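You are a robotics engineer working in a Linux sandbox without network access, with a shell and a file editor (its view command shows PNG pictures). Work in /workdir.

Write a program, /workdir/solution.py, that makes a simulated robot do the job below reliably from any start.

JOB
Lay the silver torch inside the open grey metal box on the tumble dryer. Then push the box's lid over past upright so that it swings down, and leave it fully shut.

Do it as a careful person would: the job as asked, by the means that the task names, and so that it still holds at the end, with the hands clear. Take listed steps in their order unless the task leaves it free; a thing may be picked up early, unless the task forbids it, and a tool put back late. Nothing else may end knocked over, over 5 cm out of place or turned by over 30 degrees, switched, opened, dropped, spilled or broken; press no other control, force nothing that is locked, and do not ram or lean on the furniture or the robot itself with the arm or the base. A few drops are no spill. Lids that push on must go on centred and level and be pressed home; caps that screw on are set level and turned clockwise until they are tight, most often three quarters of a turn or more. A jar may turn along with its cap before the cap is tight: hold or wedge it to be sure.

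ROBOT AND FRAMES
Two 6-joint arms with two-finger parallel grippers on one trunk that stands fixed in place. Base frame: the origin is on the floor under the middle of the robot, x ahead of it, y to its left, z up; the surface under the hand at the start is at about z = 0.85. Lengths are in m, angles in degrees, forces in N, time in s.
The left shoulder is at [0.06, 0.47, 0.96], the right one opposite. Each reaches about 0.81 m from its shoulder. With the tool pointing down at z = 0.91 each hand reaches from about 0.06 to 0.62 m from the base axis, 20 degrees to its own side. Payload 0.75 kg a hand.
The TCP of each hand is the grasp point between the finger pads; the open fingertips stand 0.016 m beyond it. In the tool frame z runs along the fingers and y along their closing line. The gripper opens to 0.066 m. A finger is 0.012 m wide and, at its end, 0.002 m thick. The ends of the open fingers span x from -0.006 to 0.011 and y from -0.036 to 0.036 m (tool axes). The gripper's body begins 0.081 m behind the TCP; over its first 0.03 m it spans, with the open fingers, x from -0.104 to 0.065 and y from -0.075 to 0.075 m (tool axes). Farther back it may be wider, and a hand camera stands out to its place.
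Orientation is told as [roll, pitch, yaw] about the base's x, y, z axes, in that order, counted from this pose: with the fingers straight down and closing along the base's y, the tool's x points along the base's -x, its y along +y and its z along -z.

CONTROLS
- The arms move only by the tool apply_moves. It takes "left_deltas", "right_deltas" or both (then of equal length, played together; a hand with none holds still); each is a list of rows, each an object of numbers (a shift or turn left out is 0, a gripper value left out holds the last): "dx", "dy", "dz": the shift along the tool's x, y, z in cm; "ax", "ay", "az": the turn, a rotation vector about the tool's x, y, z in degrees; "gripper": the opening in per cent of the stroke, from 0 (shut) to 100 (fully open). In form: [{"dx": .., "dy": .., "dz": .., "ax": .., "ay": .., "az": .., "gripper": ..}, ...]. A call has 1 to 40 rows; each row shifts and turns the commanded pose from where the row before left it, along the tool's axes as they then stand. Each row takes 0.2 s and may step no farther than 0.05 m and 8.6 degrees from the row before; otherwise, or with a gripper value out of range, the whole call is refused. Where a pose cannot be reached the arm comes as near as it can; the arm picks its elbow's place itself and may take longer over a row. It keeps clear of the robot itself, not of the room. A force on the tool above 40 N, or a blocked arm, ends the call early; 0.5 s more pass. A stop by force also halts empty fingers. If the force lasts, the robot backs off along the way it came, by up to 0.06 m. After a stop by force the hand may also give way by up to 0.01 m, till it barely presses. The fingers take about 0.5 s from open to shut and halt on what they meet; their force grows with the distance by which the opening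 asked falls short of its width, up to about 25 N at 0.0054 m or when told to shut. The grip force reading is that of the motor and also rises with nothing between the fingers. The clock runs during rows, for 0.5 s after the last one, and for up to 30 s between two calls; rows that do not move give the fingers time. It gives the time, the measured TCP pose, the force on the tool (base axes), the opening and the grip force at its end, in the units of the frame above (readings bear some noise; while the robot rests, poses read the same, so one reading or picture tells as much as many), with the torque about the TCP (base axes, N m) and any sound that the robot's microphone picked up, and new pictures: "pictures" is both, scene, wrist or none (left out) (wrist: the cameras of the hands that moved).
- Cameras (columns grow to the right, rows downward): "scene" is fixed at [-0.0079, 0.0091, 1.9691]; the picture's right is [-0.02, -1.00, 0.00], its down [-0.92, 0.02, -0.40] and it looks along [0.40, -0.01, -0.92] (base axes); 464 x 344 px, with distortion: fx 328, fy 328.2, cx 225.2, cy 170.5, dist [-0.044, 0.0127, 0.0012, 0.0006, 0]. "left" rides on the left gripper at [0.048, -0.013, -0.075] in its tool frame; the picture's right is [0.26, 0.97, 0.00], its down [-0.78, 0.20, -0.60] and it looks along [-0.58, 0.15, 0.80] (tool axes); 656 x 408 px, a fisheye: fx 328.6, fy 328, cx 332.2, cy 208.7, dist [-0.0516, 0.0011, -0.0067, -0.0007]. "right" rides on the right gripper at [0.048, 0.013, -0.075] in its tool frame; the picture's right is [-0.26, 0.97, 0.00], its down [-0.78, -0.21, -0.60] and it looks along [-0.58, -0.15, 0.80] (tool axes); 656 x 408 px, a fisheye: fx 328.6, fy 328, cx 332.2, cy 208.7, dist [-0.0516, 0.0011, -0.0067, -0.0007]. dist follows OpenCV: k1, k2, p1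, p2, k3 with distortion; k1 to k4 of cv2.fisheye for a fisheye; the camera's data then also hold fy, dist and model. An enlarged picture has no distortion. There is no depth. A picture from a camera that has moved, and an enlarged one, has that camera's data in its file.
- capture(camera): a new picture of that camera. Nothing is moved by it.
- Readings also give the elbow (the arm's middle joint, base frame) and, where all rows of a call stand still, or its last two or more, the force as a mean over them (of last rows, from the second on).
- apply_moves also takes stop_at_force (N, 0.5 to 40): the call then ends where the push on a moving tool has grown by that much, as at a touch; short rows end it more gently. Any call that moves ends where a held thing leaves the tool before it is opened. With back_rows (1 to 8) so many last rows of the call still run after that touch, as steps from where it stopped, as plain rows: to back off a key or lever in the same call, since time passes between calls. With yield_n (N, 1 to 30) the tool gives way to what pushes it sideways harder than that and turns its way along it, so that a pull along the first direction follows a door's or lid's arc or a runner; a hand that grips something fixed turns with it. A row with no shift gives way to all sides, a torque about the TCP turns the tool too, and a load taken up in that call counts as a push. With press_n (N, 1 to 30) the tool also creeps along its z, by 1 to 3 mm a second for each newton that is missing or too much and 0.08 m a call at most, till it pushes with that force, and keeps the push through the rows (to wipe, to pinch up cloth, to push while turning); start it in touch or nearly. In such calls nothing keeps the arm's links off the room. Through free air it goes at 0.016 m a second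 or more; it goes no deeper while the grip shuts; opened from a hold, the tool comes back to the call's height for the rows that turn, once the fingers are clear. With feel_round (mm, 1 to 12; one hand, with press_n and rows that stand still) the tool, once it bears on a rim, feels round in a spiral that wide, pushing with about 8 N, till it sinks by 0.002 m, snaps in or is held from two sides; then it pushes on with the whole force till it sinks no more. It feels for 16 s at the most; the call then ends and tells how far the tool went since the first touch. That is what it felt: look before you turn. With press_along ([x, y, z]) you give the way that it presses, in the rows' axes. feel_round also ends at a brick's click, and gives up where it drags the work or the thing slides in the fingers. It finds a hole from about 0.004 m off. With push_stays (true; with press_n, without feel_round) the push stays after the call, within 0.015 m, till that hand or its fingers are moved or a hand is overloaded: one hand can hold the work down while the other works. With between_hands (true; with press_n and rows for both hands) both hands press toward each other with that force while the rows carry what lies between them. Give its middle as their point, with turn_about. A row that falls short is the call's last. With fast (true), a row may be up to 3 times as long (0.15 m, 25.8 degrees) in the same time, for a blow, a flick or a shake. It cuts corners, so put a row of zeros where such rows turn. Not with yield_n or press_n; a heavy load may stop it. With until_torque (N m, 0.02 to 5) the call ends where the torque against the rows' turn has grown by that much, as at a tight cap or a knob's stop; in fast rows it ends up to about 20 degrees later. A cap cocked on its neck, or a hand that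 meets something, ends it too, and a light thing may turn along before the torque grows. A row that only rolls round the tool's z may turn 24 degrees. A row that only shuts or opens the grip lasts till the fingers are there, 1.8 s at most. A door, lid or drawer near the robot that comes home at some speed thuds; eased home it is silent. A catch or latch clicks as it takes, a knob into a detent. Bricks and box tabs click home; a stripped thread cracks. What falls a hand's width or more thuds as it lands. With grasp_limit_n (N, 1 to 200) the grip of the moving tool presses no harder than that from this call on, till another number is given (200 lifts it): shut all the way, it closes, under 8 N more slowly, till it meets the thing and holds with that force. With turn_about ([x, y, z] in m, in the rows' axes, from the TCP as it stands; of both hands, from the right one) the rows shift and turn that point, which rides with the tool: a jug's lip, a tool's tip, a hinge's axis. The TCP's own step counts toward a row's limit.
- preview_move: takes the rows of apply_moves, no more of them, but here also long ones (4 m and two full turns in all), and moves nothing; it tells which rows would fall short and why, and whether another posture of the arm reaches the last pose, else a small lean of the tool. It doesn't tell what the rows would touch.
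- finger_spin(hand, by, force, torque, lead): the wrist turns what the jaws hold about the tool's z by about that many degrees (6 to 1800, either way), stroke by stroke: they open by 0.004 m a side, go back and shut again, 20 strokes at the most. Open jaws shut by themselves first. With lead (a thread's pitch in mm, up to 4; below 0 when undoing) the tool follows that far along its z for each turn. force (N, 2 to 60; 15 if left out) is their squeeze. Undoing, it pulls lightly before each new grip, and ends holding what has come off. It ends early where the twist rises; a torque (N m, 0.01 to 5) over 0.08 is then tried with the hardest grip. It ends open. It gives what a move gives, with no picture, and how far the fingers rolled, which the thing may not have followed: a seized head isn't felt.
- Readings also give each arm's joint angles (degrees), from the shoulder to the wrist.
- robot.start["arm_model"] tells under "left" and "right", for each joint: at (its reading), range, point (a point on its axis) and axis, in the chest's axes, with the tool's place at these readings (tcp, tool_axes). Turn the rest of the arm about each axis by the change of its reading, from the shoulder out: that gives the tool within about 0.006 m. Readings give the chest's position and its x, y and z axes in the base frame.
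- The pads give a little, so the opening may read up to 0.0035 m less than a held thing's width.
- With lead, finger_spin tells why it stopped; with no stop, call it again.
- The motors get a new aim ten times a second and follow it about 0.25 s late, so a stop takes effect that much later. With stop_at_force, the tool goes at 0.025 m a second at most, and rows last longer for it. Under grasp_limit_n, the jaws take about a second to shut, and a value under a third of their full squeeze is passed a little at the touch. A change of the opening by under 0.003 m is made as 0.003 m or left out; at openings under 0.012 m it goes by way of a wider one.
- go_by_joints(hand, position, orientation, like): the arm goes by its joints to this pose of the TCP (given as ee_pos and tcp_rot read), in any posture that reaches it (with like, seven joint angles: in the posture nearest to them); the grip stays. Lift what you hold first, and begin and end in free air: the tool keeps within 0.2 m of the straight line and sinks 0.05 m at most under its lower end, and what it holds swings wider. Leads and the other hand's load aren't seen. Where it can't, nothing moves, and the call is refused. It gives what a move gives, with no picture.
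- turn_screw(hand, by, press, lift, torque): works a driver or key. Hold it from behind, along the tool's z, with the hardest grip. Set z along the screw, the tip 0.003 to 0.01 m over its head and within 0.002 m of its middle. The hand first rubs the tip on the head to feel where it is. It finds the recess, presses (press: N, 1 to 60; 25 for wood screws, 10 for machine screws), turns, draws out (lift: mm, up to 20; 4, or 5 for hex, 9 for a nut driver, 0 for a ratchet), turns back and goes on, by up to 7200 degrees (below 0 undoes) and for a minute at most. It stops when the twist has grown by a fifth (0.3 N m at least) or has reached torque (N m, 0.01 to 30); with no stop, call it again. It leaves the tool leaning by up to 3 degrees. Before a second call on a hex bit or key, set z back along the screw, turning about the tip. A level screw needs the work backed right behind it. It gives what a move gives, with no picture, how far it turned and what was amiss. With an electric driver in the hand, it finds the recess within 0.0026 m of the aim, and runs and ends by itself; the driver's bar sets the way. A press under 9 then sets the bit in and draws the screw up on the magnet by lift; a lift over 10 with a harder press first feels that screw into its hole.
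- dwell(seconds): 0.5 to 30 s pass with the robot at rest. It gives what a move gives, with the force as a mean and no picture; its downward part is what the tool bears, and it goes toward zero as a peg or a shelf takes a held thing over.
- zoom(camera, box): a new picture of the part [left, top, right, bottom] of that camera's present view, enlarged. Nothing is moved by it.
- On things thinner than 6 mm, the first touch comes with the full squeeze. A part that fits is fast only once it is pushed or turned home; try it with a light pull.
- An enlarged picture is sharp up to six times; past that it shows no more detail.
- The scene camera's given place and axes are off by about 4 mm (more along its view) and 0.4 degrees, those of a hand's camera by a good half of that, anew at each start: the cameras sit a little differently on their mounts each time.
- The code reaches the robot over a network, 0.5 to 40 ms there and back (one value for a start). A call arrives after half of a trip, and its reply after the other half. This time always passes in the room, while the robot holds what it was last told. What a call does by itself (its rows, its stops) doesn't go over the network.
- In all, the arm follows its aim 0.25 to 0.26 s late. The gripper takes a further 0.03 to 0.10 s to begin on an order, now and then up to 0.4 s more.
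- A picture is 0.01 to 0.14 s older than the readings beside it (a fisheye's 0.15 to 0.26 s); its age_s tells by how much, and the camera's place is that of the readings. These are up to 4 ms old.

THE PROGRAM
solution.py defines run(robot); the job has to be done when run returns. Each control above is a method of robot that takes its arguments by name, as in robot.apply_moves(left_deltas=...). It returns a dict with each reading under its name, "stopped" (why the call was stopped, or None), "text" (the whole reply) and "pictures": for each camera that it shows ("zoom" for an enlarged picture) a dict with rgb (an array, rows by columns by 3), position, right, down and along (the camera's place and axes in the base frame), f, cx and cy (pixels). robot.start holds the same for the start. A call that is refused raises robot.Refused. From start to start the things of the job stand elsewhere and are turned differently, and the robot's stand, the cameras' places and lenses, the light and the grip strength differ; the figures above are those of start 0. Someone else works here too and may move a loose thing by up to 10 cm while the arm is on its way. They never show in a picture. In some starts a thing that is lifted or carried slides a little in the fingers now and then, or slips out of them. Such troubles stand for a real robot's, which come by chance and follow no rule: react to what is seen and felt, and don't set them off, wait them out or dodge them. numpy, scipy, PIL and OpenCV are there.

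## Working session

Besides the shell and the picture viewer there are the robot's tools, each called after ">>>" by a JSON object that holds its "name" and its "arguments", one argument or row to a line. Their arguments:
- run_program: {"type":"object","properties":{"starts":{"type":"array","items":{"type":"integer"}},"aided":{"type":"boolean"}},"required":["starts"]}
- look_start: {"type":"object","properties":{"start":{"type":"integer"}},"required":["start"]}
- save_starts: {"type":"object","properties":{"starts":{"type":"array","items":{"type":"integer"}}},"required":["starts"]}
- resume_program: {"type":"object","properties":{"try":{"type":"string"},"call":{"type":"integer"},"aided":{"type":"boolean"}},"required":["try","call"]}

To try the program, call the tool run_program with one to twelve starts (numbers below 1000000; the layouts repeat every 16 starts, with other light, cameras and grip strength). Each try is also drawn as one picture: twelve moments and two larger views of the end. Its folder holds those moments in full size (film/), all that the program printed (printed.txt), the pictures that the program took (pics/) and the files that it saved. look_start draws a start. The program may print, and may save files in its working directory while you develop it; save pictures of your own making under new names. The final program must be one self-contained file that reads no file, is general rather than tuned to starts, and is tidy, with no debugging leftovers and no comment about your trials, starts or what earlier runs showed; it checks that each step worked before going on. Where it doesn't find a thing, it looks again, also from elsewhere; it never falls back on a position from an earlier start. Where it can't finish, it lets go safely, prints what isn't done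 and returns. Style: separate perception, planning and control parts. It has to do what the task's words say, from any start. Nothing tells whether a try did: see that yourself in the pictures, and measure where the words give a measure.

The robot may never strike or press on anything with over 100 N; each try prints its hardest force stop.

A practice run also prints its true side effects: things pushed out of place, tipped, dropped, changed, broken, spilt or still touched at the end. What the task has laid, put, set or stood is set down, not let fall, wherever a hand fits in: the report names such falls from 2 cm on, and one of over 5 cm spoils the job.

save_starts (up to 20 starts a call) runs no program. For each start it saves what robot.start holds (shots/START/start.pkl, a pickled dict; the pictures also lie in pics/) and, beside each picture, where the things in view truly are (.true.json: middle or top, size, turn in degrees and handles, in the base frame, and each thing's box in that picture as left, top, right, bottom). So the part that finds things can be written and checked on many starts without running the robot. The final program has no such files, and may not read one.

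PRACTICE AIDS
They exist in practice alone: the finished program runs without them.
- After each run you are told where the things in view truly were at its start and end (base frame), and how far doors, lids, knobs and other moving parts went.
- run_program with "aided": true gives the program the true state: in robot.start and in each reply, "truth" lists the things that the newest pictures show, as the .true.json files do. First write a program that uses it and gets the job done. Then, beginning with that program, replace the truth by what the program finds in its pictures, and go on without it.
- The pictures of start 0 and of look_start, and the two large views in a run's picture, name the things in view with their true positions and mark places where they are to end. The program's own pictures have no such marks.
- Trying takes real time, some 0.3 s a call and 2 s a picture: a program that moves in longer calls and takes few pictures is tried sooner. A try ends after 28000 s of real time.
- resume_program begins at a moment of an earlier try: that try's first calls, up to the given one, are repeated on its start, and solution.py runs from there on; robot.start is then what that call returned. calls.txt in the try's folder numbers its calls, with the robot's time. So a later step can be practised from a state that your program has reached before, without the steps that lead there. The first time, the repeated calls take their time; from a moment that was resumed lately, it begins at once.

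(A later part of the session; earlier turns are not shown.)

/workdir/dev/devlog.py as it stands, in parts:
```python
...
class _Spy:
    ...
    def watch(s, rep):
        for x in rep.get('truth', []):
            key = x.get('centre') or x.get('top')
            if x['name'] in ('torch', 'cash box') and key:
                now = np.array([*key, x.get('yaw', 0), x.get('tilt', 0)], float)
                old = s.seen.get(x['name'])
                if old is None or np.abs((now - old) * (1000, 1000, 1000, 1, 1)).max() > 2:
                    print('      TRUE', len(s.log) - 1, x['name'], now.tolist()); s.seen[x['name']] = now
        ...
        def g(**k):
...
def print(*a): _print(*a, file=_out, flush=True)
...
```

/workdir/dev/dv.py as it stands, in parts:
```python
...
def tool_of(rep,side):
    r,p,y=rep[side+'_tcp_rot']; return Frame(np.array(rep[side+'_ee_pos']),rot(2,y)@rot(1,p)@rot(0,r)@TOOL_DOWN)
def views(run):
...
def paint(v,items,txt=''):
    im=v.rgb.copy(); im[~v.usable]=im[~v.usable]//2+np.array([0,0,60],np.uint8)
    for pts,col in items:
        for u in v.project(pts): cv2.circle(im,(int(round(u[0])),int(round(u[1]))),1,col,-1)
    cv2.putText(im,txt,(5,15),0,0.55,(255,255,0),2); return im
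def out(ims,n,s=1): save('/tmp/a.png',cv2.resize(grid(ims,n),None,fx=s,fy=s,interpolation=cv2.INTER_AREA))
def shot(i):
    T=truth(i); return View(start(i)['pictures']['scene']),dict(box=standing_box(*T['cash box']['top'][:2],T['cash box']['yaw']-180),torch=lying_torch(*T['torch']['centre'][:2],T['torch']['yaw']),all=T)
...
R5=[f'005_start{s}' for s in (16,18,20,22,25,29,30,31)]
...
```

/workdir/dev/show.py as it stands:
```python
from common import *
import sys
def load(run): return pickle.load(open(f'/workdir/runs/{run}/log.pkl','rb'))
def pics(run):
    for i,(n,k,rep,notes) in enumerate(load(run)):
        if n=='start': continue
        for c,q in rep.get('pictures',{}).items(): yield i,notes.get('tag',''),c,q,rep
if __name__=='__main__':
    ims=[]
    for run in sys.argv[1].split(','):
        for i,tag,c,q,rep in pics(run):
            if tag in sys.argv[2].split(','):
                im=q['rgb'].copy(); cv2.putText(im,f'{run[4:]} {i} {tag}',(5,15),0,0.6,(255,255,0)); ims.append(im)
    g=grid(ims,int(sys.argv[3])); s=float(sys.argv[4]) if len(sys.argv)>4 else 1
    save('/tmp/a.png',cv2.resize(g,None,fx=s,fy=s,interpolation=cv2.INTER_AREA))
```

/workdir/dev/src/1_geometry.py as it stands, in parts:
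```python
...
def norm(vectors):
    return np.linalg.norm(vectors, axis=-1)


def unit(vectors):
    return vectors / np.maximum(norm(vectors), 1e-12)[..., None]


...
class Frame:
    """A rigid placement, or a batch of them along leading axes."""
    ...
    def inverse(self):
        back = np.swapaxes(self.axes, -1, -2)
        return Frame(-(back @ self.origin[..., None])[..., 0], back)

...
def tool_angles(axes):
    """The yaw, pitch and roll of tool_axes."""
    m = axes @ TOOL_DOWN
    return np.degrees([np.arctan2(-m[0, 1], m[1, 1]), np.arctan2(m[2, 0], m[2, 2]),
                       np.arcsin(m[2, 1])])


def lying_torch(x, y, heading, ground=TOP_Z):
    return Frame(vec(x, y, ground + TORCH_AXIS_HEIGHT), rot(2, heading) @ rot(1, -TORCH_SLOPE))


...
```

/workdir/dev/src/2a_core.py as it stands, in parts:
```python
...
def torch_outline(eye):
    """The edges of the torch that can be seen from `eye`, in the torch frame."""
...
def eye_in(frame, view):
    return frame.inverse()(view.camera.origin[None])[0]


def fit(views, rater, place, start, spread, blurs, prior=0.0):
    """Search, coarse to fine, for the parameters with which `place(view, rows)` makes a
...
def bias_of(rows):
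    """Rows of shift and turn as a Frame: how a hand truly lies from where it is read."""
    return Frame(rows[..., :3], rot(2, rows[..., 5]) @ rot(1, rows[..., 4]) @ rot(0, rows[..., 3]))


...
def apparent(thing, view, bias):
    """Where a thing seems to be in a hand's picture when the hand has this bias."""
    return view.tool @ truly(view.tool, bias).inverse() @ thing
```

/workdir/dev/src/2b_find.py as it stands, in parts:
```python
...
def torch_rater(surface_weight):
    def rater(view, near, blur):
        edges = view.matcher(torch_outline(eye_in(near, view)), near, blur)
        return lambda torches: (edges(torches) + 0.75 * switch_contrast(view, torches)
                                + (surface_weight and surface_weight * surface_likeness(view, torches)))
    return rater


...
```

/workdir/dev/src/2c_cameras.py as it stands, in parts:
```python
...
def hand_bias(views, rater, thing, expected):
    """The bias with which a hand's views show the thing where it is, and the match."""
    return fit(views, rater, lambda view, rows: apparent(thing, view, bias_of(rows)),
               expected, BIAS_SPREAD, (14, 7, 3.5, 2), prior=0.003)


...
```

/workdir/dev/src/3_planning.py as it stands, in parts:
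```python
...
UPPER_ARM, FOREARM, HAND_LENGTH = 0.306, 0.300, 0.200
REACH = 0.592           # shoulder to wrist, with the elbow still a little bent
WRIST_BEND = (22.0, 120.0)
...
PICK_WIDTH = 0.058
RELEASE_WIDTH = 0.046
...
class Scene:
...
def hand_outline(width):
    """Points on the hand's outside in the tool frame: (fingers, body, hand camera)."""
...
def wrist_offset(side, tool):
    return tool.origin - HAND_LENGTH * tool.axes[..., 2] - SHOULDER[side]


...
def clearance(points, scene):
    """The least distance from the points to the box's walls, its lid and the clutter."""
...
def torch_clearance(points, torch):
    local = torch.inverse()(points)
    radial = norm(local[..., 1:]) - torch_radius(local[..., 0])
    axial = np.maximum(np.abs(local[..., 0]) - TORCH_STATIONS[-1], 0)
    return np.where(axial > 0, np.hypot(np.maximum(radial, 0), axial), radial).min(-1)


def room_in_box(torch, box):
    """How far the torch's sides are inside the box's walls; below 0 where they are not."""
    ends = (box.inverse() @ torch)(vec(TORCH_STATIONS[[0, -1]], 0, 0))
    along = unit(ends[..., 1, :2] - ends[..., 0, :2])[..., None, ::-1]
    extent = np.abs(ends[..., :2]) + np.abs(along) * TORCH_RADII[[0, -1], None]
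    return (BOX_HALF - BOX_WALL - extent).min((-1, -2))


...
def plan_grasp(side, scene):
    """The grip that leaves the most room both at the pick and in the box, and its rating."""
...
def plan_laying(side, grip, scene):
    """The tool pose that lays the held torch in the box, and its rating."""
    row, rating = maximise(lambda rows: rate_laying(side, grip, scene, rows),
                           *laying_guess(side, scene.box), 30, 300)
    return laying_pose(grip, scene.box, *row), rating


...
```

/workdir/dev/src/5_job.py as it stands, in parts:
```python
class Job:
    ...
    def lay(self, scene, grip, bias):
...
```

```bash
cd /workdir && cut -c1-330 runs/008_start200/out.txt runs/008_start203/out.txt
```

```text
      TRUE 0 torch [0.396, 0.131, 0.872, -129.0, 0.0]
      TRUE 0 cash box [0.495, -0.059, 0.854, 180.0, 0.0]
  2 box 0.298 [0.506 -0.056 0.080] [0.31, 0.31, 0.31, 0.19]
  4 torch 0.699 1.05 [0.407 0.135 -128.9]
  5 plan 0.0285 0.0199 [-128.9 27.8 0.0] [-21.6 28.7 -6.7]
      TRUE 6 cash box [0.495, -0.059, 0.876, 180.0, 0.0]
      TRUE 7 cash box [0.495, -0.059, 0.854, 180.0, 0.0]
      TRUE 7 cash box [0.495, -0.059, 0.876, 180.0, 0.0]
      TRUE 8 cash box [0.495, -0.059, 0.854, 180.0, 0.0]
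      TRUE 8 cash box [0.495, -0.059, 0.876, 180.0, 0.0]
      TRUE 9 cash box [0.495, -0.059, 0.854, 180.0, 0.0]
      TRUE 9 cash box [0.495, -0.059, 0.876, 180.0, 0.0]
  9 bias 0.413 [10.2 8.9 2.9 -0.7 2.4 0.1]
      TRUE 10 cash box [0.495, -0.059, 0.854, 180.0, 0.0]
      TRUE 10 cash box [0.495, -0.059, 0.876, 180.0, 0.0]
   ! 11 28.9 stopped in row 6 (left hand): the force on the tool passed its limit at 40 N (the readings are from after the stop); the commanded pose is now the measured one [] ['move', '<genexpr>', 'travel', 'pick']
      TRUE 11 cash box [0.495, -0.059, 0.854, 180.0, 0.0]
      TRUE 11 cash box [0.495, -0.059, 0.876, 180.0, 0.0]
      TRUE 12 cash box [0.495, -0.059, 0.854, 180.0, 0.0]
      TRUE 12 cash box [0.495, -0.059, 0.876, 180.0, 0.0]
      TRUE 13 cash box [0.495, -0.059, 0.854, 180.0, 0.0]
      TRUE 13 cash box [0.495, -0.059, 0.876, 180.0, 0.0]
      TRUE 14 cash box [0.495, -0.059, 0.854, 180.0, 0.0]
      TRUE 14 cash box [0.495, -0.059, 0.876, 180.0, 0.0]
 14 box 0.294 [0.506 -0.056 0.123] [0.31, 0.31, 0.31, 0.31, 0.19]
      TRUE 15 cash box [0.495, -0.059, 0.854, 180.0, 0.0]
      TRUE 15 cash box [0.495, -0.059, 0.876, 180.0, 0.0]
      TRUE 16 cash box [0.495, -0.059, 0.854, 180.0, 0.0]
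      TRUE 16 cash box [0.495, -0.059, 0.876, 180.0, 0.0]
 16 look 0.79 [14.5 3.6 9.8 -2.8 -1.1 -0.2]
      TRUE 17 torch [0.475, 0.17, 0.872, -128.0, 0.0]
      TRUE 17 cash box [0.495, -0.059, 0.854, 180.0, 0.0]
      TRUE 17 cash box [0.495, -0.059, 0.876, 180.0, 0.0]
      TRUE 18 cash box [0.495, -0.059, 0.854, 180.0, 0.0]
      TRUE 18 cash box [0.495, -0.059, 0.876, 180.0, 0.0]
 18 look 0.18 [15.6 4.8 6.4 -4.3 -0.1 -0.4]
Looking again, as the hand's camera does not show the torch where it was.
      TRUE 19 cash box [0.495, -0.059, 0.854, 180.0, 0.0]
      TRUE 19 cash box [0.495, -0.059, 0.876, 180.0, 0.0]
      TRUE 20 cash box [0.495, -0.059, 0.854, 180.0, 0.0]
 23 box 0.301 [0.506 -0.056 0.054] [0.31, 0.31, 0.31, 0.19]
 25 torch 0.667 1.19 [0.486 0.174 -127.3]
 26 plan 0.0274 0.0208 [52.7 32.5 -0.0] [-30.1 33.6 -5.7]
      TRUE 27 cash box [0.495, -0.059, 0.876, 180.0, 0.0]
      TRUE 28 cash box [0.495, -0.059, 0.854, 180.0, 0.0]
      TRUE 28 cash box [0.495, -0.059, 0.876, 180.0, 0.0]
      TRUE 29 cash box [0.495, -0.059, 0.854, 180.0, 0.0]
      TRUE 29 cash box [0.495, -0.059, 0.876, 180.0, 0.0]
      TRUE 30 cash box [0.495, -0.059, 0.854, 180.0, 0.0]
      TRUE 30 cash box [0.495, -0.059, 0.876, 180.0, 0.0]
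 30 bias 0.429 [11.4 9.9 2.6 -0.4 2.0 0.1]
      TRUE 31 cash box [0.495, -0.059, 0.854, 180.0, 0.0]
      TRUE 31 cash box [0.495, -0.059, 0.876, 180.0, 0.0]
      TRUE 32 cash box [0.495, -0.059, 0.854, 180.0, 0.0]
      TRUE 32 cash box [0.495, -0.059, 0.876, 180.0, 0.0]
      TRUE 33 cash box [0.495, -0.059, 0.854, 180.0, 0.0]
      TRUE 33 cash box [0.495, -0.059, 0.876, 180.0, 0.0]
      TRUE 34 cash box [0.495, -0.059, 0.854, 180.0, 0.0]
      TRUE 34 cash box [0.495, -0.059, 0.876, 180.0, 0.0]
 34 box 0.299 [0.506 -0.056 0.070] [0.3, 0.3, 0.3, 0.3, 0.19]
      TRUE 35 cash box [0.495, -0.059, 0.854, 180.0, 0.0]
      TRUE 35 cash box [0.495, -0.059, 0.876, 180.0, 0.0]
      TRUE 36 cash box [0.495, -0.059, 0.854, 180.0, 0.0]
      TRUE 36 cash box [0.495, -0.059, 0.876, 180.0, 0.0]
 36 look 0.735 [5.7 3.4 1.8 0.1 3.1 -0.4]
      TRUE 37 cash box [0.495, -0.059, 0.854, 180.0, 0.0]
 38 look 0.722 [4.8 7.2 -1.0 -1.2 1.5 -0.0]
 42 grasp [0.8 -3.8 1.1] 8.38
      TRUE 43 torch [0.48, 0.166, 0.872, -132.0, 0.0]
 44 width 0.0293
      TRUE 45 torch [0.476, 0.169, 0.953, -132.0, 4.0]
      TRUE 46 torch [0.476, -0.068, 0.984, 144.0, 14.0]
      TRUE 46 cash box [0.495, -0.059, 0.876, 180.0, 0.0]
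      TRUE 47 cash box [0.495, -0.059, 0.854, 180.0, 0.0]
      TRUE 47 cash box [0.495, -0.059, 0.876, 180.0, 0.0]
 48 box 0.245 [0.507 -0.055 -0.364] [0.28, 0.28, 0.28, 0.28, 0.16]
      TRUE 50 torch [0.478, -0.069, 0.937, 145.0, 11.0]
 50 down 60 3.1 0.0293
      TRUE 51 torch [0.478, -0.069, 0.915, 145.0, 10.0]
 51 down 40 1.3 0.0293
      TRUE 52 torch [0.479, -0.069, 0.904, 145.0, 10.0]
 52 down 25 4.6 0.0293
      TRUE 53 torch [0.479, -0.07, 0.896, 145.0, 10.0]
 53 down 15 6.9 0.0293
      TRUE 54 torch [0.481, -0.072, 0.876, 145.0, 0.0]
   ! 55 122.8 stopped in row 7 (left hand): the force on the tool passed its limit at 40 N (the readings are from after the stop); the commanded pose is now the measured one [] ['move', '<genexpr>', 'travel', 'rise']
   ! 56 124.4 stopped in row 5 (left hand): the force on the tool passed its limit at 40 N (the readings are from after the stop); the commanded pose is now the measured one [] ['move', '<genexpr>', 'travel', 'rise']
   ! 58 127.6 stopped in row 3 (left hand): the force on the tool passed its limit at 40 N (the readings are from after the stop); the commanded pose is now the measured one [] ['move', '<genexpr>', 'travel', 'park']
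      TRUE 62 cash box [0.495, -0.059, 0.854, 180.0, 0.0]
 63 box 0.29 [0.506 -0.056 0.103] [0.32, 0.32, 0.32, 0.2]
 65 torch 0.611 0.962 [0.492 -0.069 145.6]
      TRUE 68 cash box [0.495, -0.059, 0.877, 180.0, 0.0]
      TRUE 69 cash box [0.495, -0.059, 0.854, 180.0, 0.0]
      TRUE 69 cash box [0.495, -0.059, 0.877, 180.0, 0.0]
      TRUE 70 cash box [0.495, -0.059, 0.854, 180.0, 0.0]
      TRUE 70 cash box [0.495, -0.059, 0.877, 180.0, 0.0]
 70 box 0.291 [0.506 -0.056 0.035] [0.32, 0.32, 0.32, 0.32, 0.19]
      TRUE 71 cash box [0.495, -0.059, 0.854, 180.0, 0.0]
      TRUE 71 cash box [0.495, -0.059, 0.877, 180.0, 0.0]
   ! 72 166.8 None ['heard: click'] ['move', 'shut_lid', 'do', 'run']
      TRUE 72 cash box [0.495, -0.059, 0.854, -180.0, 0.0]
      TRUE 72 cash box [0.495, -0.059, 0.877, -180.0, 0.0]
      TRUE 73 cash box [0.495, -0.059, 0.854, -180.0, 0.0]
      TRUE 73 cash box [0.495, -0.059, 0.877, -180.0, 0.0]
      TRUE 74 cash box [0.495, -0.059, 0.854, -180.0, 0.0]
      TRUE 74 cash box [0.495, -0.059, 0.877, -180.0, 0.0]
      TRUE 75 cash box [0.495, -0.059, 0.854, -180.0, 0.0]
 77 open lid 0.141
      TRUE 0 torch [0.469, 0.108, 0.872, 174.0, 0.0]
      TRUE 0 cash box [0.545, -0.059, 0.854, 180.0, 0.0]
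  2 box 0.32 [0.547 -0.061 -0.001] [0.31, 0.31, 0.31, 0.18]
  4 torch 0.7 1.27 [0.472 0.105 174.0]
  5 plan 0.015 0.0167 [-6.0 44.8 -0.0] [-32.5 45.6 0.1]
      TRUE 6 cash box [0.545, -0.059, 0.876, 180.0, 0.0]
      TRUE 7 cash box [0.545, -0.059, 0.854, 180.0, 0.0]
      TRUE 7 cash box [0.545, -0.059, 0.876, 180.0, 0.0]
      TRUE 8 cash box [0.545, -0.059, 0.854, 180.0, 0.0]
      TRUE 8 cash box [0.545, -0.059, 0.876, 180.0, 0.0]
      TRUE 9 cash box [0.545, -0.059, 0.854, 180.0, 0.0]
      TRUE 9 cash box [0.545, -0.059, 0.876, 180.0, 0.0]
  9 bias 0.432 [-2.5 2.2 2.8 -1.9 1.2 2.9]
      TRUE 10 cash box [0.545, -0.059, 0.854, 180.0, 0.0]
      TRUE 10 cash box [0.545, -0.059, 0.876, 180.0, 0.0]
      TRUE 11 cash box [0.545, -0.059, 0.854, 180.0, 0.0]
      TRUE 11 cash box [0.545, -0.059, 0.876, 180.0, 0.0]
      TRUE 12 cash box [0.545, -0.059, 0.854, 180.0, 0.0]
      TRUE 12 cash box [0.545, -0.059, 0.876, 180.0, 0.0]
      TRUE 13 cash box [0.545, -0.059, 0.854, 180.0, 0.0]
      TRUE 13 cash box [0.545, -0.059, 0.876, 180.0, 0.0]
 13 box 0.312 [0.547 -0.062 0.095] [0.3, 0.3, 0.3, 0.3, 0.17]
      TRUE 14 cash box [0.545, -0.059, 0.854, 180.0, 0.0]
      TRUE 14 cash box [0.545, -0.059, 0.876, 180.0, 0.0]
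      TRUE 15 cash box [0.545, -0.059, 0.854, 180.0, 0.0]
      TRUE 15 cash box [0.545, -0.059, 0.876, 180.0, 0.0]
 15 look 0.752 [-3.1 -2.6 3.7 -0.8 -0.7 1.8]
      TRUE 16 cash box [0.545, -0.059, 0.854, 180.0, 0.0]
      TRUE 16 cash box [0.545, -0.059, 0.876, 180.0, 0.0]
      TRUE 17 cash box [0.545, -0.059, 0.854, 180.0, 0.0]
      TRUE 17 cash box [0.545, -0.059, 0.876, 180.0, 0.0]
 17 look 0.728 [-1.8 -1.0 3.4 -2.0 -0.5 2.2]
      TRUE 18 cash box [0.545, -0.059, 0.854, 180.0, 0.0]
      TRUE 18 cash box [0.545, -0.059, 0.876, 180.0, 0.0]
      TRUE 19 cash box [0.545, -0.059, 0.854, 180.0, 0.0]
      TRUE 19 cash box [0.545, -0.059, 0.876, 180.0, 0.0]
 19 grasp [-0.7 3.3 -2.5] -2.52
      TRUE 20 cash box [0.545, -0.059, 0.854, 180.0, 0.0]
      TRUE 20 cash box [0.545, -0.059, 0.876, 180.0, 0.0]
      TRUE 21 cash box [0.545, -0.059, 0.854, 180.0, 0.0]
      TRUE 21 cash box [0.545, -0.059, 0.876, 180.0, 0.0]
 21 width 0.0279
      TRUE 22 torch [0.469, 0.11, 0.954, 174.0, 2.0]
      TRUE 22 cash box [0.545, -0.059, 0.854, 180.0, 0.0]
      TRUE 22 cash box [0.545, -0.059, 0.876, 180.0, 0.0]
      TRUE 23 torch [0.539, -0.068, 0.975, 145.0, 9.0]
      TRUE 23 cash box [0.545, -0.059, 0.854, 180.0, 0.0]
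      TRUE 23 cash box [0.545, -0.059, 0.876, 180.0, 0.0]
      TRUE 24 cash box [0.545, -0.059, 0.854, 180.0, 0.0]
      TRUE 24 cash box [0.545, -0.059, 0.876, 180.0, 0.0]
 25 box 0.24 [0.548 -0.061 -0.210] [0.24, 0.24, 0.13, 0.13, 0.11]
      TRUE 27 torch [0.542, -0.068, 0.932, 146.0, 6.0]
 27 down 60 -7.1 0.0279
      TRUE 28 torch [0.542, -0.069, 0.911, 146.0, 5.0]
 28 down 40 -7.4 0.0279
      TRUE 29 torch [0.541, -0.066, 0.892, 147.0, 4.0]
 29 down 25 -11.7 0.0279
      TRUE 30 torch [0.542, -0.067, 0.888, 147.0, 4.0]
 30 down 15 -6.5 0.0279
      TRUE 31 torch [0.542, -0.066, 0.878, 147.0, 3.0]
      TRUE 31 cash box [0.545, -0.059, 0.877, -180.0, 0.0]
 31 down 10 -10.8 0.0279
 32 down 5 -5 0.0279
 33 down -3.47e-15 -2.1 0.0279
      TRUE 34 torch [0.543, -0.068, 0.876, 147.0, 0.0]
 34 down -5 1.1 0.0279
 35 down -10 5.9 0.0279
      TRUE 36 torch [0.545, -0.07, 0.876, 147.0, 0.0]
 36 down -15 10.8 0.0279
   ! 39 71.3 stopped in row 3 (left hand): the force on the tool passed its limit at 40 N (the readings are from after the stop); the commanded pose is now the measured one [] ['move', '<genexpr>', 'travel', 'park']
      TRUE 43 cash box [0.545, -0.059, 0.854, -180.0, 0.0]
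 44 box 0.316 [0.547 -0.062 0.100] [0.31, 0.31, 0.31, 0.18]
 46 torch 0.692 1.09 [0.547 -0.073 146.8]
      TRUE 49 cash box [0.545, -0.059, 0.877, -180.0, 0.0]
      TRUE 50 cash box [0.545, -0.059, 0.854, -180.0, 0.0]
      TRUE 50 cash box [0.545, -0.059, 0.877, -180.0, 0.0]
      TRUE 51 cash box [0.545, -0.059, 0.854, -180.0, 0.0]
      TRUE 51 cash box [0.545, -0.059, 0.877, -180.0, 0.0]
 51 box 0.316 [0.547 -0.062 -0.029] [0.32, 0.32, 0.32, 0.32, 0.19]
      TRUE 52 cash box [0.545, -0.059, 0.854, -180.0, 0.0]
      TRUE 52 cash box [0.545, -0.059, 0.877, -180.0, 0.0]
   ! 53 110.0 None ['heard: click'] ['move', 'shut_lid', 'do', 'run']
      TRUE 53 cash box [0.545, -0.059, 0.854, -180.0, 0.0]
      TRUE 53 cash box [0.545, -0.059, 0.877, -180.0, 0.0]
      TRUE 54 cash box [0.545, -0.059, 0.854, -180.0, 0.0]
      TRUE 54 cash box [0.545, -0.059, 0.877, -180.0, 0.0]
      TRUE 55 cash box [0.545, -0.059, 0.854, -180.0, 0.0]
      TRUE 55 cash box [0.545, -0.059, 0.877, -180.0, 0.0]
      TRUE 56 cash box [0.545, -0.059, 0.854, -180.0, 0.0]
 58 open lid 0.101
```

```bash
cd /workdir/dev && sed -i "s/if x\['name'\] in ('torch', 'cash box') and key:/if (x['name'] == 'torch' or x['name'] == 'cash box' and 'top' in x) and key:/" devlog.py && cat > calls.py <<'EOF'
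from dv import *
import sys
exec(open('src/4_arm.py').read())
L=load(sys.argv[1]); lo,hi=map(int,sys.argv[2:4])
for i,(n,k,rep,notes) in enumerate(L):
    if lo<=i<=hi and n=='apply_moves':
        s='left' if 'left_deltas' in k else 'right'; p=tool_of(rep,s)
        print(i,notes['tag'].split('<',3)[-1],len(k[s+'_deltas']),np.round(p.origin,3),np.round(tool_angles(p.axes)),'span %.3f'%norm(wrist_offset(s,p)),'F',np.round(rep[s+'_force']),'q',np.round(rep[s+'_joint angles']),'w',rep[s+'_grip_width'],'STOP' if rep['stopped'] else '')
EOF
python calls.py 008_start200 9 12; python calls.py 008_start200 39 60; python calls.py 008_start203 30 41
```

```text
10 genexpr><travel<measure_bias 12 [ 0.426 -0.036  1.014] [-22.  29.   0.] span 0.592 F [-17.  28. -12.] q [ 60.  44.   0.  35. -18.  78.  38.] w 0.0659 
11 genexpr><travel<pick 32 [ 0.426 -0.034  0.994] [-24.  27.   1.] span 0.587 F [-15.  24.  -9.] q [ 59.  44.   0.  40. -17.  75.  36.] w 0.0659 STOP
12 genexpr><travel<pick 28 [0.424 0.163 1.044] [-128.   28.    1.] span 0.546 F [-21.  10. -10.] q [ 29.  25.   0.  63.  28.  96. -98.] w 0.0659 
39 move_torch<put_torch_in_box 3 [0.479 0.169 0.912] [53. 34. -2.] span 0.532 F [  9. -12.   1.] q [ 48.  38.   0.  68. -34.  81. 110.] w 0.0581 
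40 genexpr><travel<pick 5 [0.487 0.175 0.883] [53. 34. -1.] span 0.532 F [-15.  15.   2.] q [ 47.  41.   0.  68. -34.  79. 110.] w 0.0581 
41 genexpr><travel<pick 2 [0.488 0.173 0.878] [53. 34. -1.] span 0.532 F [-5.  5.  5.] q [ 47.  41.   0.  68. -34.  78. 110.] w 0.0581 
42 genexpr><travel<pick 2 [0.489 0.172 0.876] [53. 34. -2.] span 0.532 F [-1.  0.  5.] q [ 47.  42.   0.  68. -34.  78. 110.] w 0.0581 
43 pick<move_torch 3 [0.49  0.172 0.875] [53. 34. -2.] span 0.531 F [  8. -12.   8.] q [ 47.  42.   0.  69. -35.  77. 111.] w 0.0293 
44 move_torch<put_torch_in_box 1 [0.49  0.172 0.875] [53. 34. -2.] span 0.531 F [ 9. -9.  9.] q [ 47.  42.   0.  69. -35.  77. 111.] w 0.0293 
45 genexpr><travel<rise 9 [0.486 0.175 0.958] [53. 34.  1.] span 0.554 F [ -2.   1. -12.] q [ 47.  38.   0.  59. -33.  91. 101.] w 0.0293 
46 genexpr><travel<lay 24 [ 0.484 -0.079  0.987] [-32.  42.  -7.] span 0.591 F [-21.  30.  -8.] q [ 55.  49.   0.  36. -13.  55.  30.] w 0.0293 
49 genexpr><travel<set_down 3 [ 0.485 -0.08   0.988] [-32.  42.  -7.] span 0.592 F [-16.  22.  -6.] q [ 55.  49.   0.  36. -13.  55.  30.] w 0.0293 
50 genexpr><travel<set_down 7 [ 0.486 -0.079  0.939] [-31.  38.  -5.] span 0.592 F [-8. 12. -0.] q [ 55.  53.   0.  36. -13.  54.  30.] w 0.0293 
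51 genexpr><travel<set_down 4 [ 0.486 -0.08   0.918] [-31.  37.  -5.] span 0.592 F [-22.  32.  -6.] q [ 55.  55.   0.  35. -13.  54.  30.] w 0.0293 
52 genexpr><travel<set_down 3 [ 0.488 -0.08   0.906] [-30.  36.  -5.] span 0.592 F [-7. 11.  1.] q [ 55.  56.   0.  36. -14.  54.  31.] w 0.0293 
53 genexpr><travel<set_down 3 [ 0.488 -0.081  0.898] [-30.  36.  -5.] span 0.592 F [ 1. -0.  4.] q [ 55.  57.   0.  36. -14.  53.  31.] w 0.0293 
54 lay<move_torch 3 [ 0.487 -0.081  0.896] [-30.  36.  -5.] span 0.591 F [ 13. -19.   3.] q [ 55.  57.   0.  36. -14.  53.  32.] w 0.046 
55 genexpr><travel<rise 7 [ 0.487 -0.082  0.958] [-32.  40.  -6.] span 0.593 F [-4.  7. -2.] q [ 55.  52.   0.  35. -13.  54.  29.] w 0.046 STOP
56 genexpr><travel<rise 5 [ 0.486 -0.081  0.957] [-32.  40.  -6.] span 0.591 F [ 1. -1.  0.] q [ 55.  52.   0.  36. -13.  54.  29.] w 0.046 STOP
57 genexpr><travel<rise 7 [ 0.486 -0.08   0.958] [-32.  39.  -6.] span 0.591 F [ 2. -1. -5.] q [ 55.  52.   0.  36. -13.  54.  29.] w 0.046 
58 genexpr><travel<park 39 [ 0.484 -0.078  0.96 ] [-32.  39.  -6.] span 0.590 F [-16.  26.  -7.] q [ 55.  51.   0.  37. -13.  54.  29.] w 0.046 STOP
59 genexpr><travel<park 40 [0.367 0.278 1.085] [-11.  13.  -3.] span 0.449 F [14. -9.  6.] q [34. -8.  0. 96. -3. 79. 23.] w 0.046 
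60 genexpr><travel<park 18 [0.302 0.472 1.149] [-0. -1. -1.] span 0.460 F [  1.  -2. -10.] q [ -2. -19.   0.  92.   1. 108.  -2.] w 0.046 
30 genexpr><travel<set_down 3 [ 0.547 -0.07   0.885] [-36.  46.   3.] span 0.591 F [-1.  2.  3.] q [ 52.  60.   0.  36. -20.  40.  25.] w 0.0279 
31 genexpr><travel<set_down 2 [ 0.546 -0.069  0.876] [-36.  46.   3.] span 0.591 F [-17.  23.  -0.] q [ 52.  61.   0.  36. -21.  40.  25.] w 0.0279 
32 genexpr><travel<set_down 2 [ 0.547 -0.07   0.876] [-36.  46.   3.] span 0.591 F [ 2. -2.  4.] q [ 52.  61.   0.  36. -21.  40.  26.] w 0.0279 
33 genexpr><travel<set_down 2 [ 0.547 -0.07   0.874] [-36.  46.   3.] span 0.591 F [-10.  15.   5.] q [ 52.  61.   0.  36. -21.  40.  26.] w 0.0279 
34 genexpr><travel<set_down 2 [ 0.548 -0.071  0.872] [-36.  46.   3.] span 0.591 F [ 2. -4.  5.] q [ 52.  62.   0.  36. -21.  39.  26.] w 0.0279 
35 genexpr><travel<set_down 2 [ 0.548 -0.072  0.872] [-36.  47.   3.] span 0.591 F [ 1. -2.  8.] q [ 52.  62.   0.  36. -22.  39.  26.] w 0.0279 
36 genexpr><travel<set_down 2 [ 0.549 -0.072  0.872] [-36.  47.   3.] span 0.591 F [-8. 12.  8.] q [ 52.  62.   0.  36. -22.  38.  27.] w 0.0279 
37 lay<move_torch 3 [ 0.549 -0.073  0.872] [-36.  47.   2.] span 0.591 F [-2.  0.  9.] q [ 52.  62.   0.  36. -22.  38.  27.] w 0.0459 
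38 genexpr><travel<rise 10 [ 0.545 -0.073  0.946] [-37.  50.   2.] span 0.592 F [ 20. -29.   1.] q [ 52.  55.   0.  36. -18.  42.  22.] w 0.0459 
39 genexpr><travel<park 39 [ 0.544 -0.071  0.95 ] [-37.  50.   2.] span 0.590 F [-19.  25.  -5.] q [ 52.  54.   0.  37. -19.  42.  22.] w 0.0459 STOP
40 genexpr><travel<park 40 [0.394 0.266 1.075] [-14.  18.   0.] span 0.452 F [12. -9.  5.] q [35. -5.  0. 95. -7. 73. 22.] w 0.0459 
41 genexpr><travel<park 20 [0.301 0.472 1.15 ] [-0. -1. -1.] span 0.460 F [ -1.  -1. -10.] q [ -2. -19.   0.  92.   1. 108.  -2.] w 0.0459 
```

```bash
cd /workdir/dev && cat > tplan.py <<'EOF'
from dv import *
import dv,sys
dv.REACH=float(sys.argv[1])
for i in range(16):
    v,T=shot(i); b=T['box'].origin
    S=Scene(T['box'],T['torch'],[(b[0]+0.155,b[1]+0.19,0.095,0.075)])
    grip,r=plan_grasp('left',S); lay,r2=plan_laying('left',grip,S); g=S.torch@grip.inverse()
    fi,bo,ca=(g(p) for p in hand_outline(PICK_WIDTH))
    print(i,'pick %d cam %d'%(1000*clearance(np.vstack([fi,bo,ca]),S),1000*torch_clearance(ca,S.torch)),np.round(tool_angles(g.axes)[:2]),'lay %d room %d'%(1000*clearance(lay(np.vstack(hand_outline(RELEASE_WIDTH))),S),1000*room_in_box(lay@grip,S.box)),np.round(tool_angles(lay.axes)),'%.3f %.3f'%(norm(wrist_offset('left',g)),norm(wrist_offset('left',lay))))
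EOF
(python tplan.py 0.592 > /tmp/o1 2>&1 & python tplan.py 0.58 > /tmp/o2 2>&1; wait; paste /tmp/o1 /tmp/o2)
```

```text
0 pick 63 cam 43 [84. 22.] lay 25 room 25 [-20.  22.  -1.] 0.487 0.592	0 pick 58 cam 39 [84. 25.] lay 25 room 25 [-16.  25.  -6.] 0.493 0.580
1 pick 83 cam 48 [-139.   18.] lay 28 room 39 [-0. 18. -0.] 0.404 0.574	1 pick 83 cam 48 [-139.   18.] lay 28 room 39 [-0. 18. -0.] 0.404 0.574
2 pick 63 cam 46 [-110.   20.] lay 27 room 39 [-0. 20. -1.] 0.479 0.592	2 pick 63 cam 43 [-110.   22.] lay 25 room 34 [-15.  22.  -1.] 0.480 0.580
3 pick 25 cam 48 [68. 18.] lay 28 room 39 [-0. 18. -0.] 0.500 0.564	3 pick 25 cam 48 [68. 18.] lay 28 room 39 [-0. 18. -0.] 0.500 0.564
4 pick 30 cam 14 [-120.   32.] lay 21 room 21 [-28.  33.  -6.] 0.491 0.592	4 pick 27 cam 10 [-120.   34.] lay 17 room 18 [-33.  35.  -6.] 0.490 0.580
5 pick 93 cam 43 [-80.  22.] lay 25 room 25 [-20.  22.  -1.] 0.367 0.592	5 pick 96 cam 39 [-80.  25.] lay 25 room 25 [-16.  25.  -6.] 0.359 0.580
6 pick 110 cam 39 [36. 25.] lay 23 room 23 [-18.  26.  -6.] 0.416 0.592	6 pick 112 cam 36 [36. 28.] lay 19 room 19 [-22.  29.  -4.] 0.413 0.580
7 pick 84 cam 41 [20. 12.] lay 29 room 39 [ 0. 12. -0.] 0.363 0.563	7 pick 84 cam 41 [20. 12.] lay 29 room 39 [ 0. 12. -0.] 0.363 0.563
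8 pick 60 cam 37 [-129.   27.] lay 21 room 21 [-19.  28.  -9.] 0.486 0.592	8 pick 52 cam 17 [-129.   44.] lay 18 room 18 [-23.  45.   3.] 0.487 0.580
9 pick 133 cam 43 [-87.  22.] lay 25 room 25 [-20.  22.  -1.] 0.332 0.592	9 pick 136 cam 39 [-87.  25.] lay 25 room 25 [-16.  25.  -6.] 0.326 0.580
10 pick 124 cam 43 [-68.  22.] lay 25 room 25 [-20.  22.  -1.] 0.336 0.592	10 pick 127 cam 39 [-68.  25.] lay 25 room 25 [-16.  25.  -6.] 0.327 0.580
11 pick 34 cam 6 [-6. 45.] lay 16 room 16 [-32.  46.   1.] 0.443 0.592	11 pick 31 cam 4 [-6. 45.] lay 12 room 12 [-36.  46.  -3.] 0.445 0.580
12 pick 50 cam 45 [-43.  20.] lay 26 room 37 [-13.  21.  -1.] 0.433 0.592	12 pick 50 cam 44 [-43.  21.] lay 25 room 26 [-19.  22.  -1.] 0.429 0.580
13 pick 54 cam 39 [-166.   13.] lay 29 room 39 [ 0. 13. -1.] 0.454 0.592	13 pick 41 cam 48 [14. 18.] lay 28 room 39 [-0. 18. -0.] 0.388 0.564
14 pick 3 cam 39 [18. 27.] lay 22 room 22 [-19.  26.  -4.] 0.497 0.592	14 pick 3 cam 39 [18. 27.] lay 18 room 18 [-22.  28.  -4.] 0.497 0.580
15 pick 34 cam 6 [-4. 45.] lay 16 room 16 [-32.  46.   1.] 0.440 0.592	15 pick 33 cam 4 [-4. 45.] lay 12 room 12 [-36.  46.  -3.] 0.442 0.580
```

```bash
cd /workdir/dev && sed -i 's/^REACH = 0.592 /REACH = 0.585 /' src/3_planning.py && cat > t17.py <<'EOF'
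from dv import *
import sys
def fb(r): return '[%d %d %d|%.0f %.0f %.0f]'%(*(1000*r[:3]),*r[3:])
ims=[]
for r in R5+['004_start1','004_start11']:
    V={tag:(v,T) for tag,v,T in views(r)}
    t=V['look'][1]['torch']; t=lying_torch(*t.origin[:2],t.heading)
    row,m=hand_bias([V['look'][0],V['pre'][0]],torch_rater(0),t,np.zeros(6))
    g=V['grip'][0]; grip=g.tool.inverse()@apparent(t,g,bias_of(row))
    # centred by the fingers
    a=grip.axes[:,0]*(1,0,1); a=unit(a); z=unit(grip.axes[:,2]*(1,0,1)); z=unit(z-a*(a@z)); grip=Frame(grip.origin*(1,0,1),np.column_stack([a,np.cross(z,a),z]))
    print(r[9:],end=' ')
    for tag in ('grip','lift','hover'):
        v=V[tag][0]
        row,m=fit([v],torch_rater(0),lambda v,r:v.tool@grip@bias_of(r),np.zeros(6),(.008,.002,.004,8,5,2),(20,10,5,3),0.003)
        print(fb(row),'%.2f'%m,end=' ')
        if tag!='lift':
            f=v.tool@grip@bias_of(row); ims.append(paint(v,[(f(torch_outline(eye_in(f,v)).points),(0,255,0))],r[9:]+' %.2f'%m))
    print()
out(ims,4,0.6)
EOF
time python t17.py
```

```text
16 [1 2 1|1 0 3] 0.77 [0 2 1|3 2 3] 0.72 [0 2 1|5 3 3] 0.69 
18 [1 3 0|2 -1 3] 0.74 [-1 2 1|-1 0 3] 0.75 [0 1 1|-4 3 2] 0.73 
20 [2 -1 1|-1 2 1] 0.67 [2 -1 1|-1 1 1] 0.70 [1 0 1|-2 1 1] 0.68 
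22 [-2 0 2|3 1 3] 0.75 [2 1 0|6 3 1] 0.68 [3 2 -2|8 8 1] 0.72 
25 [-1 0 1|0 -0 2] 0.70 [-1 0 1|1 -1 2] 0.70 [-1 0 1|-1 0 2] 0.73 
29 [1 -2 3|-1 -1 1] 0.83 [2 -2 3|-1 -1 1] 0.79 [0 -1 4|6 2 1] 0.73 
30 [6 2 0|9 4 -2] 0.69 [4 1 2|9 4 -1] 0.69 [0 1 4|12 7 -1] 0.71 
31 [8 -1 7|3 8 1] 0.38 [-2 -1 4|-14 3 2] 0.39 [-3 -4 5|-3 6 2] 0.38 
1 [1 -2 0|-1 2 -2] 0.69 [2 -2 -1|-2 1 -2] 0.67 [1 -1 0|-3 2 -3] 0.70 
11 [1 0 0|-1 7 4] 0.47 [-13 1 -2|-17 -1 -2] 0.46 [2 0 4|-1 4 -1] 0.37 
real	1m20.349s
user	1m19.045s
sys	0m1.367s
```

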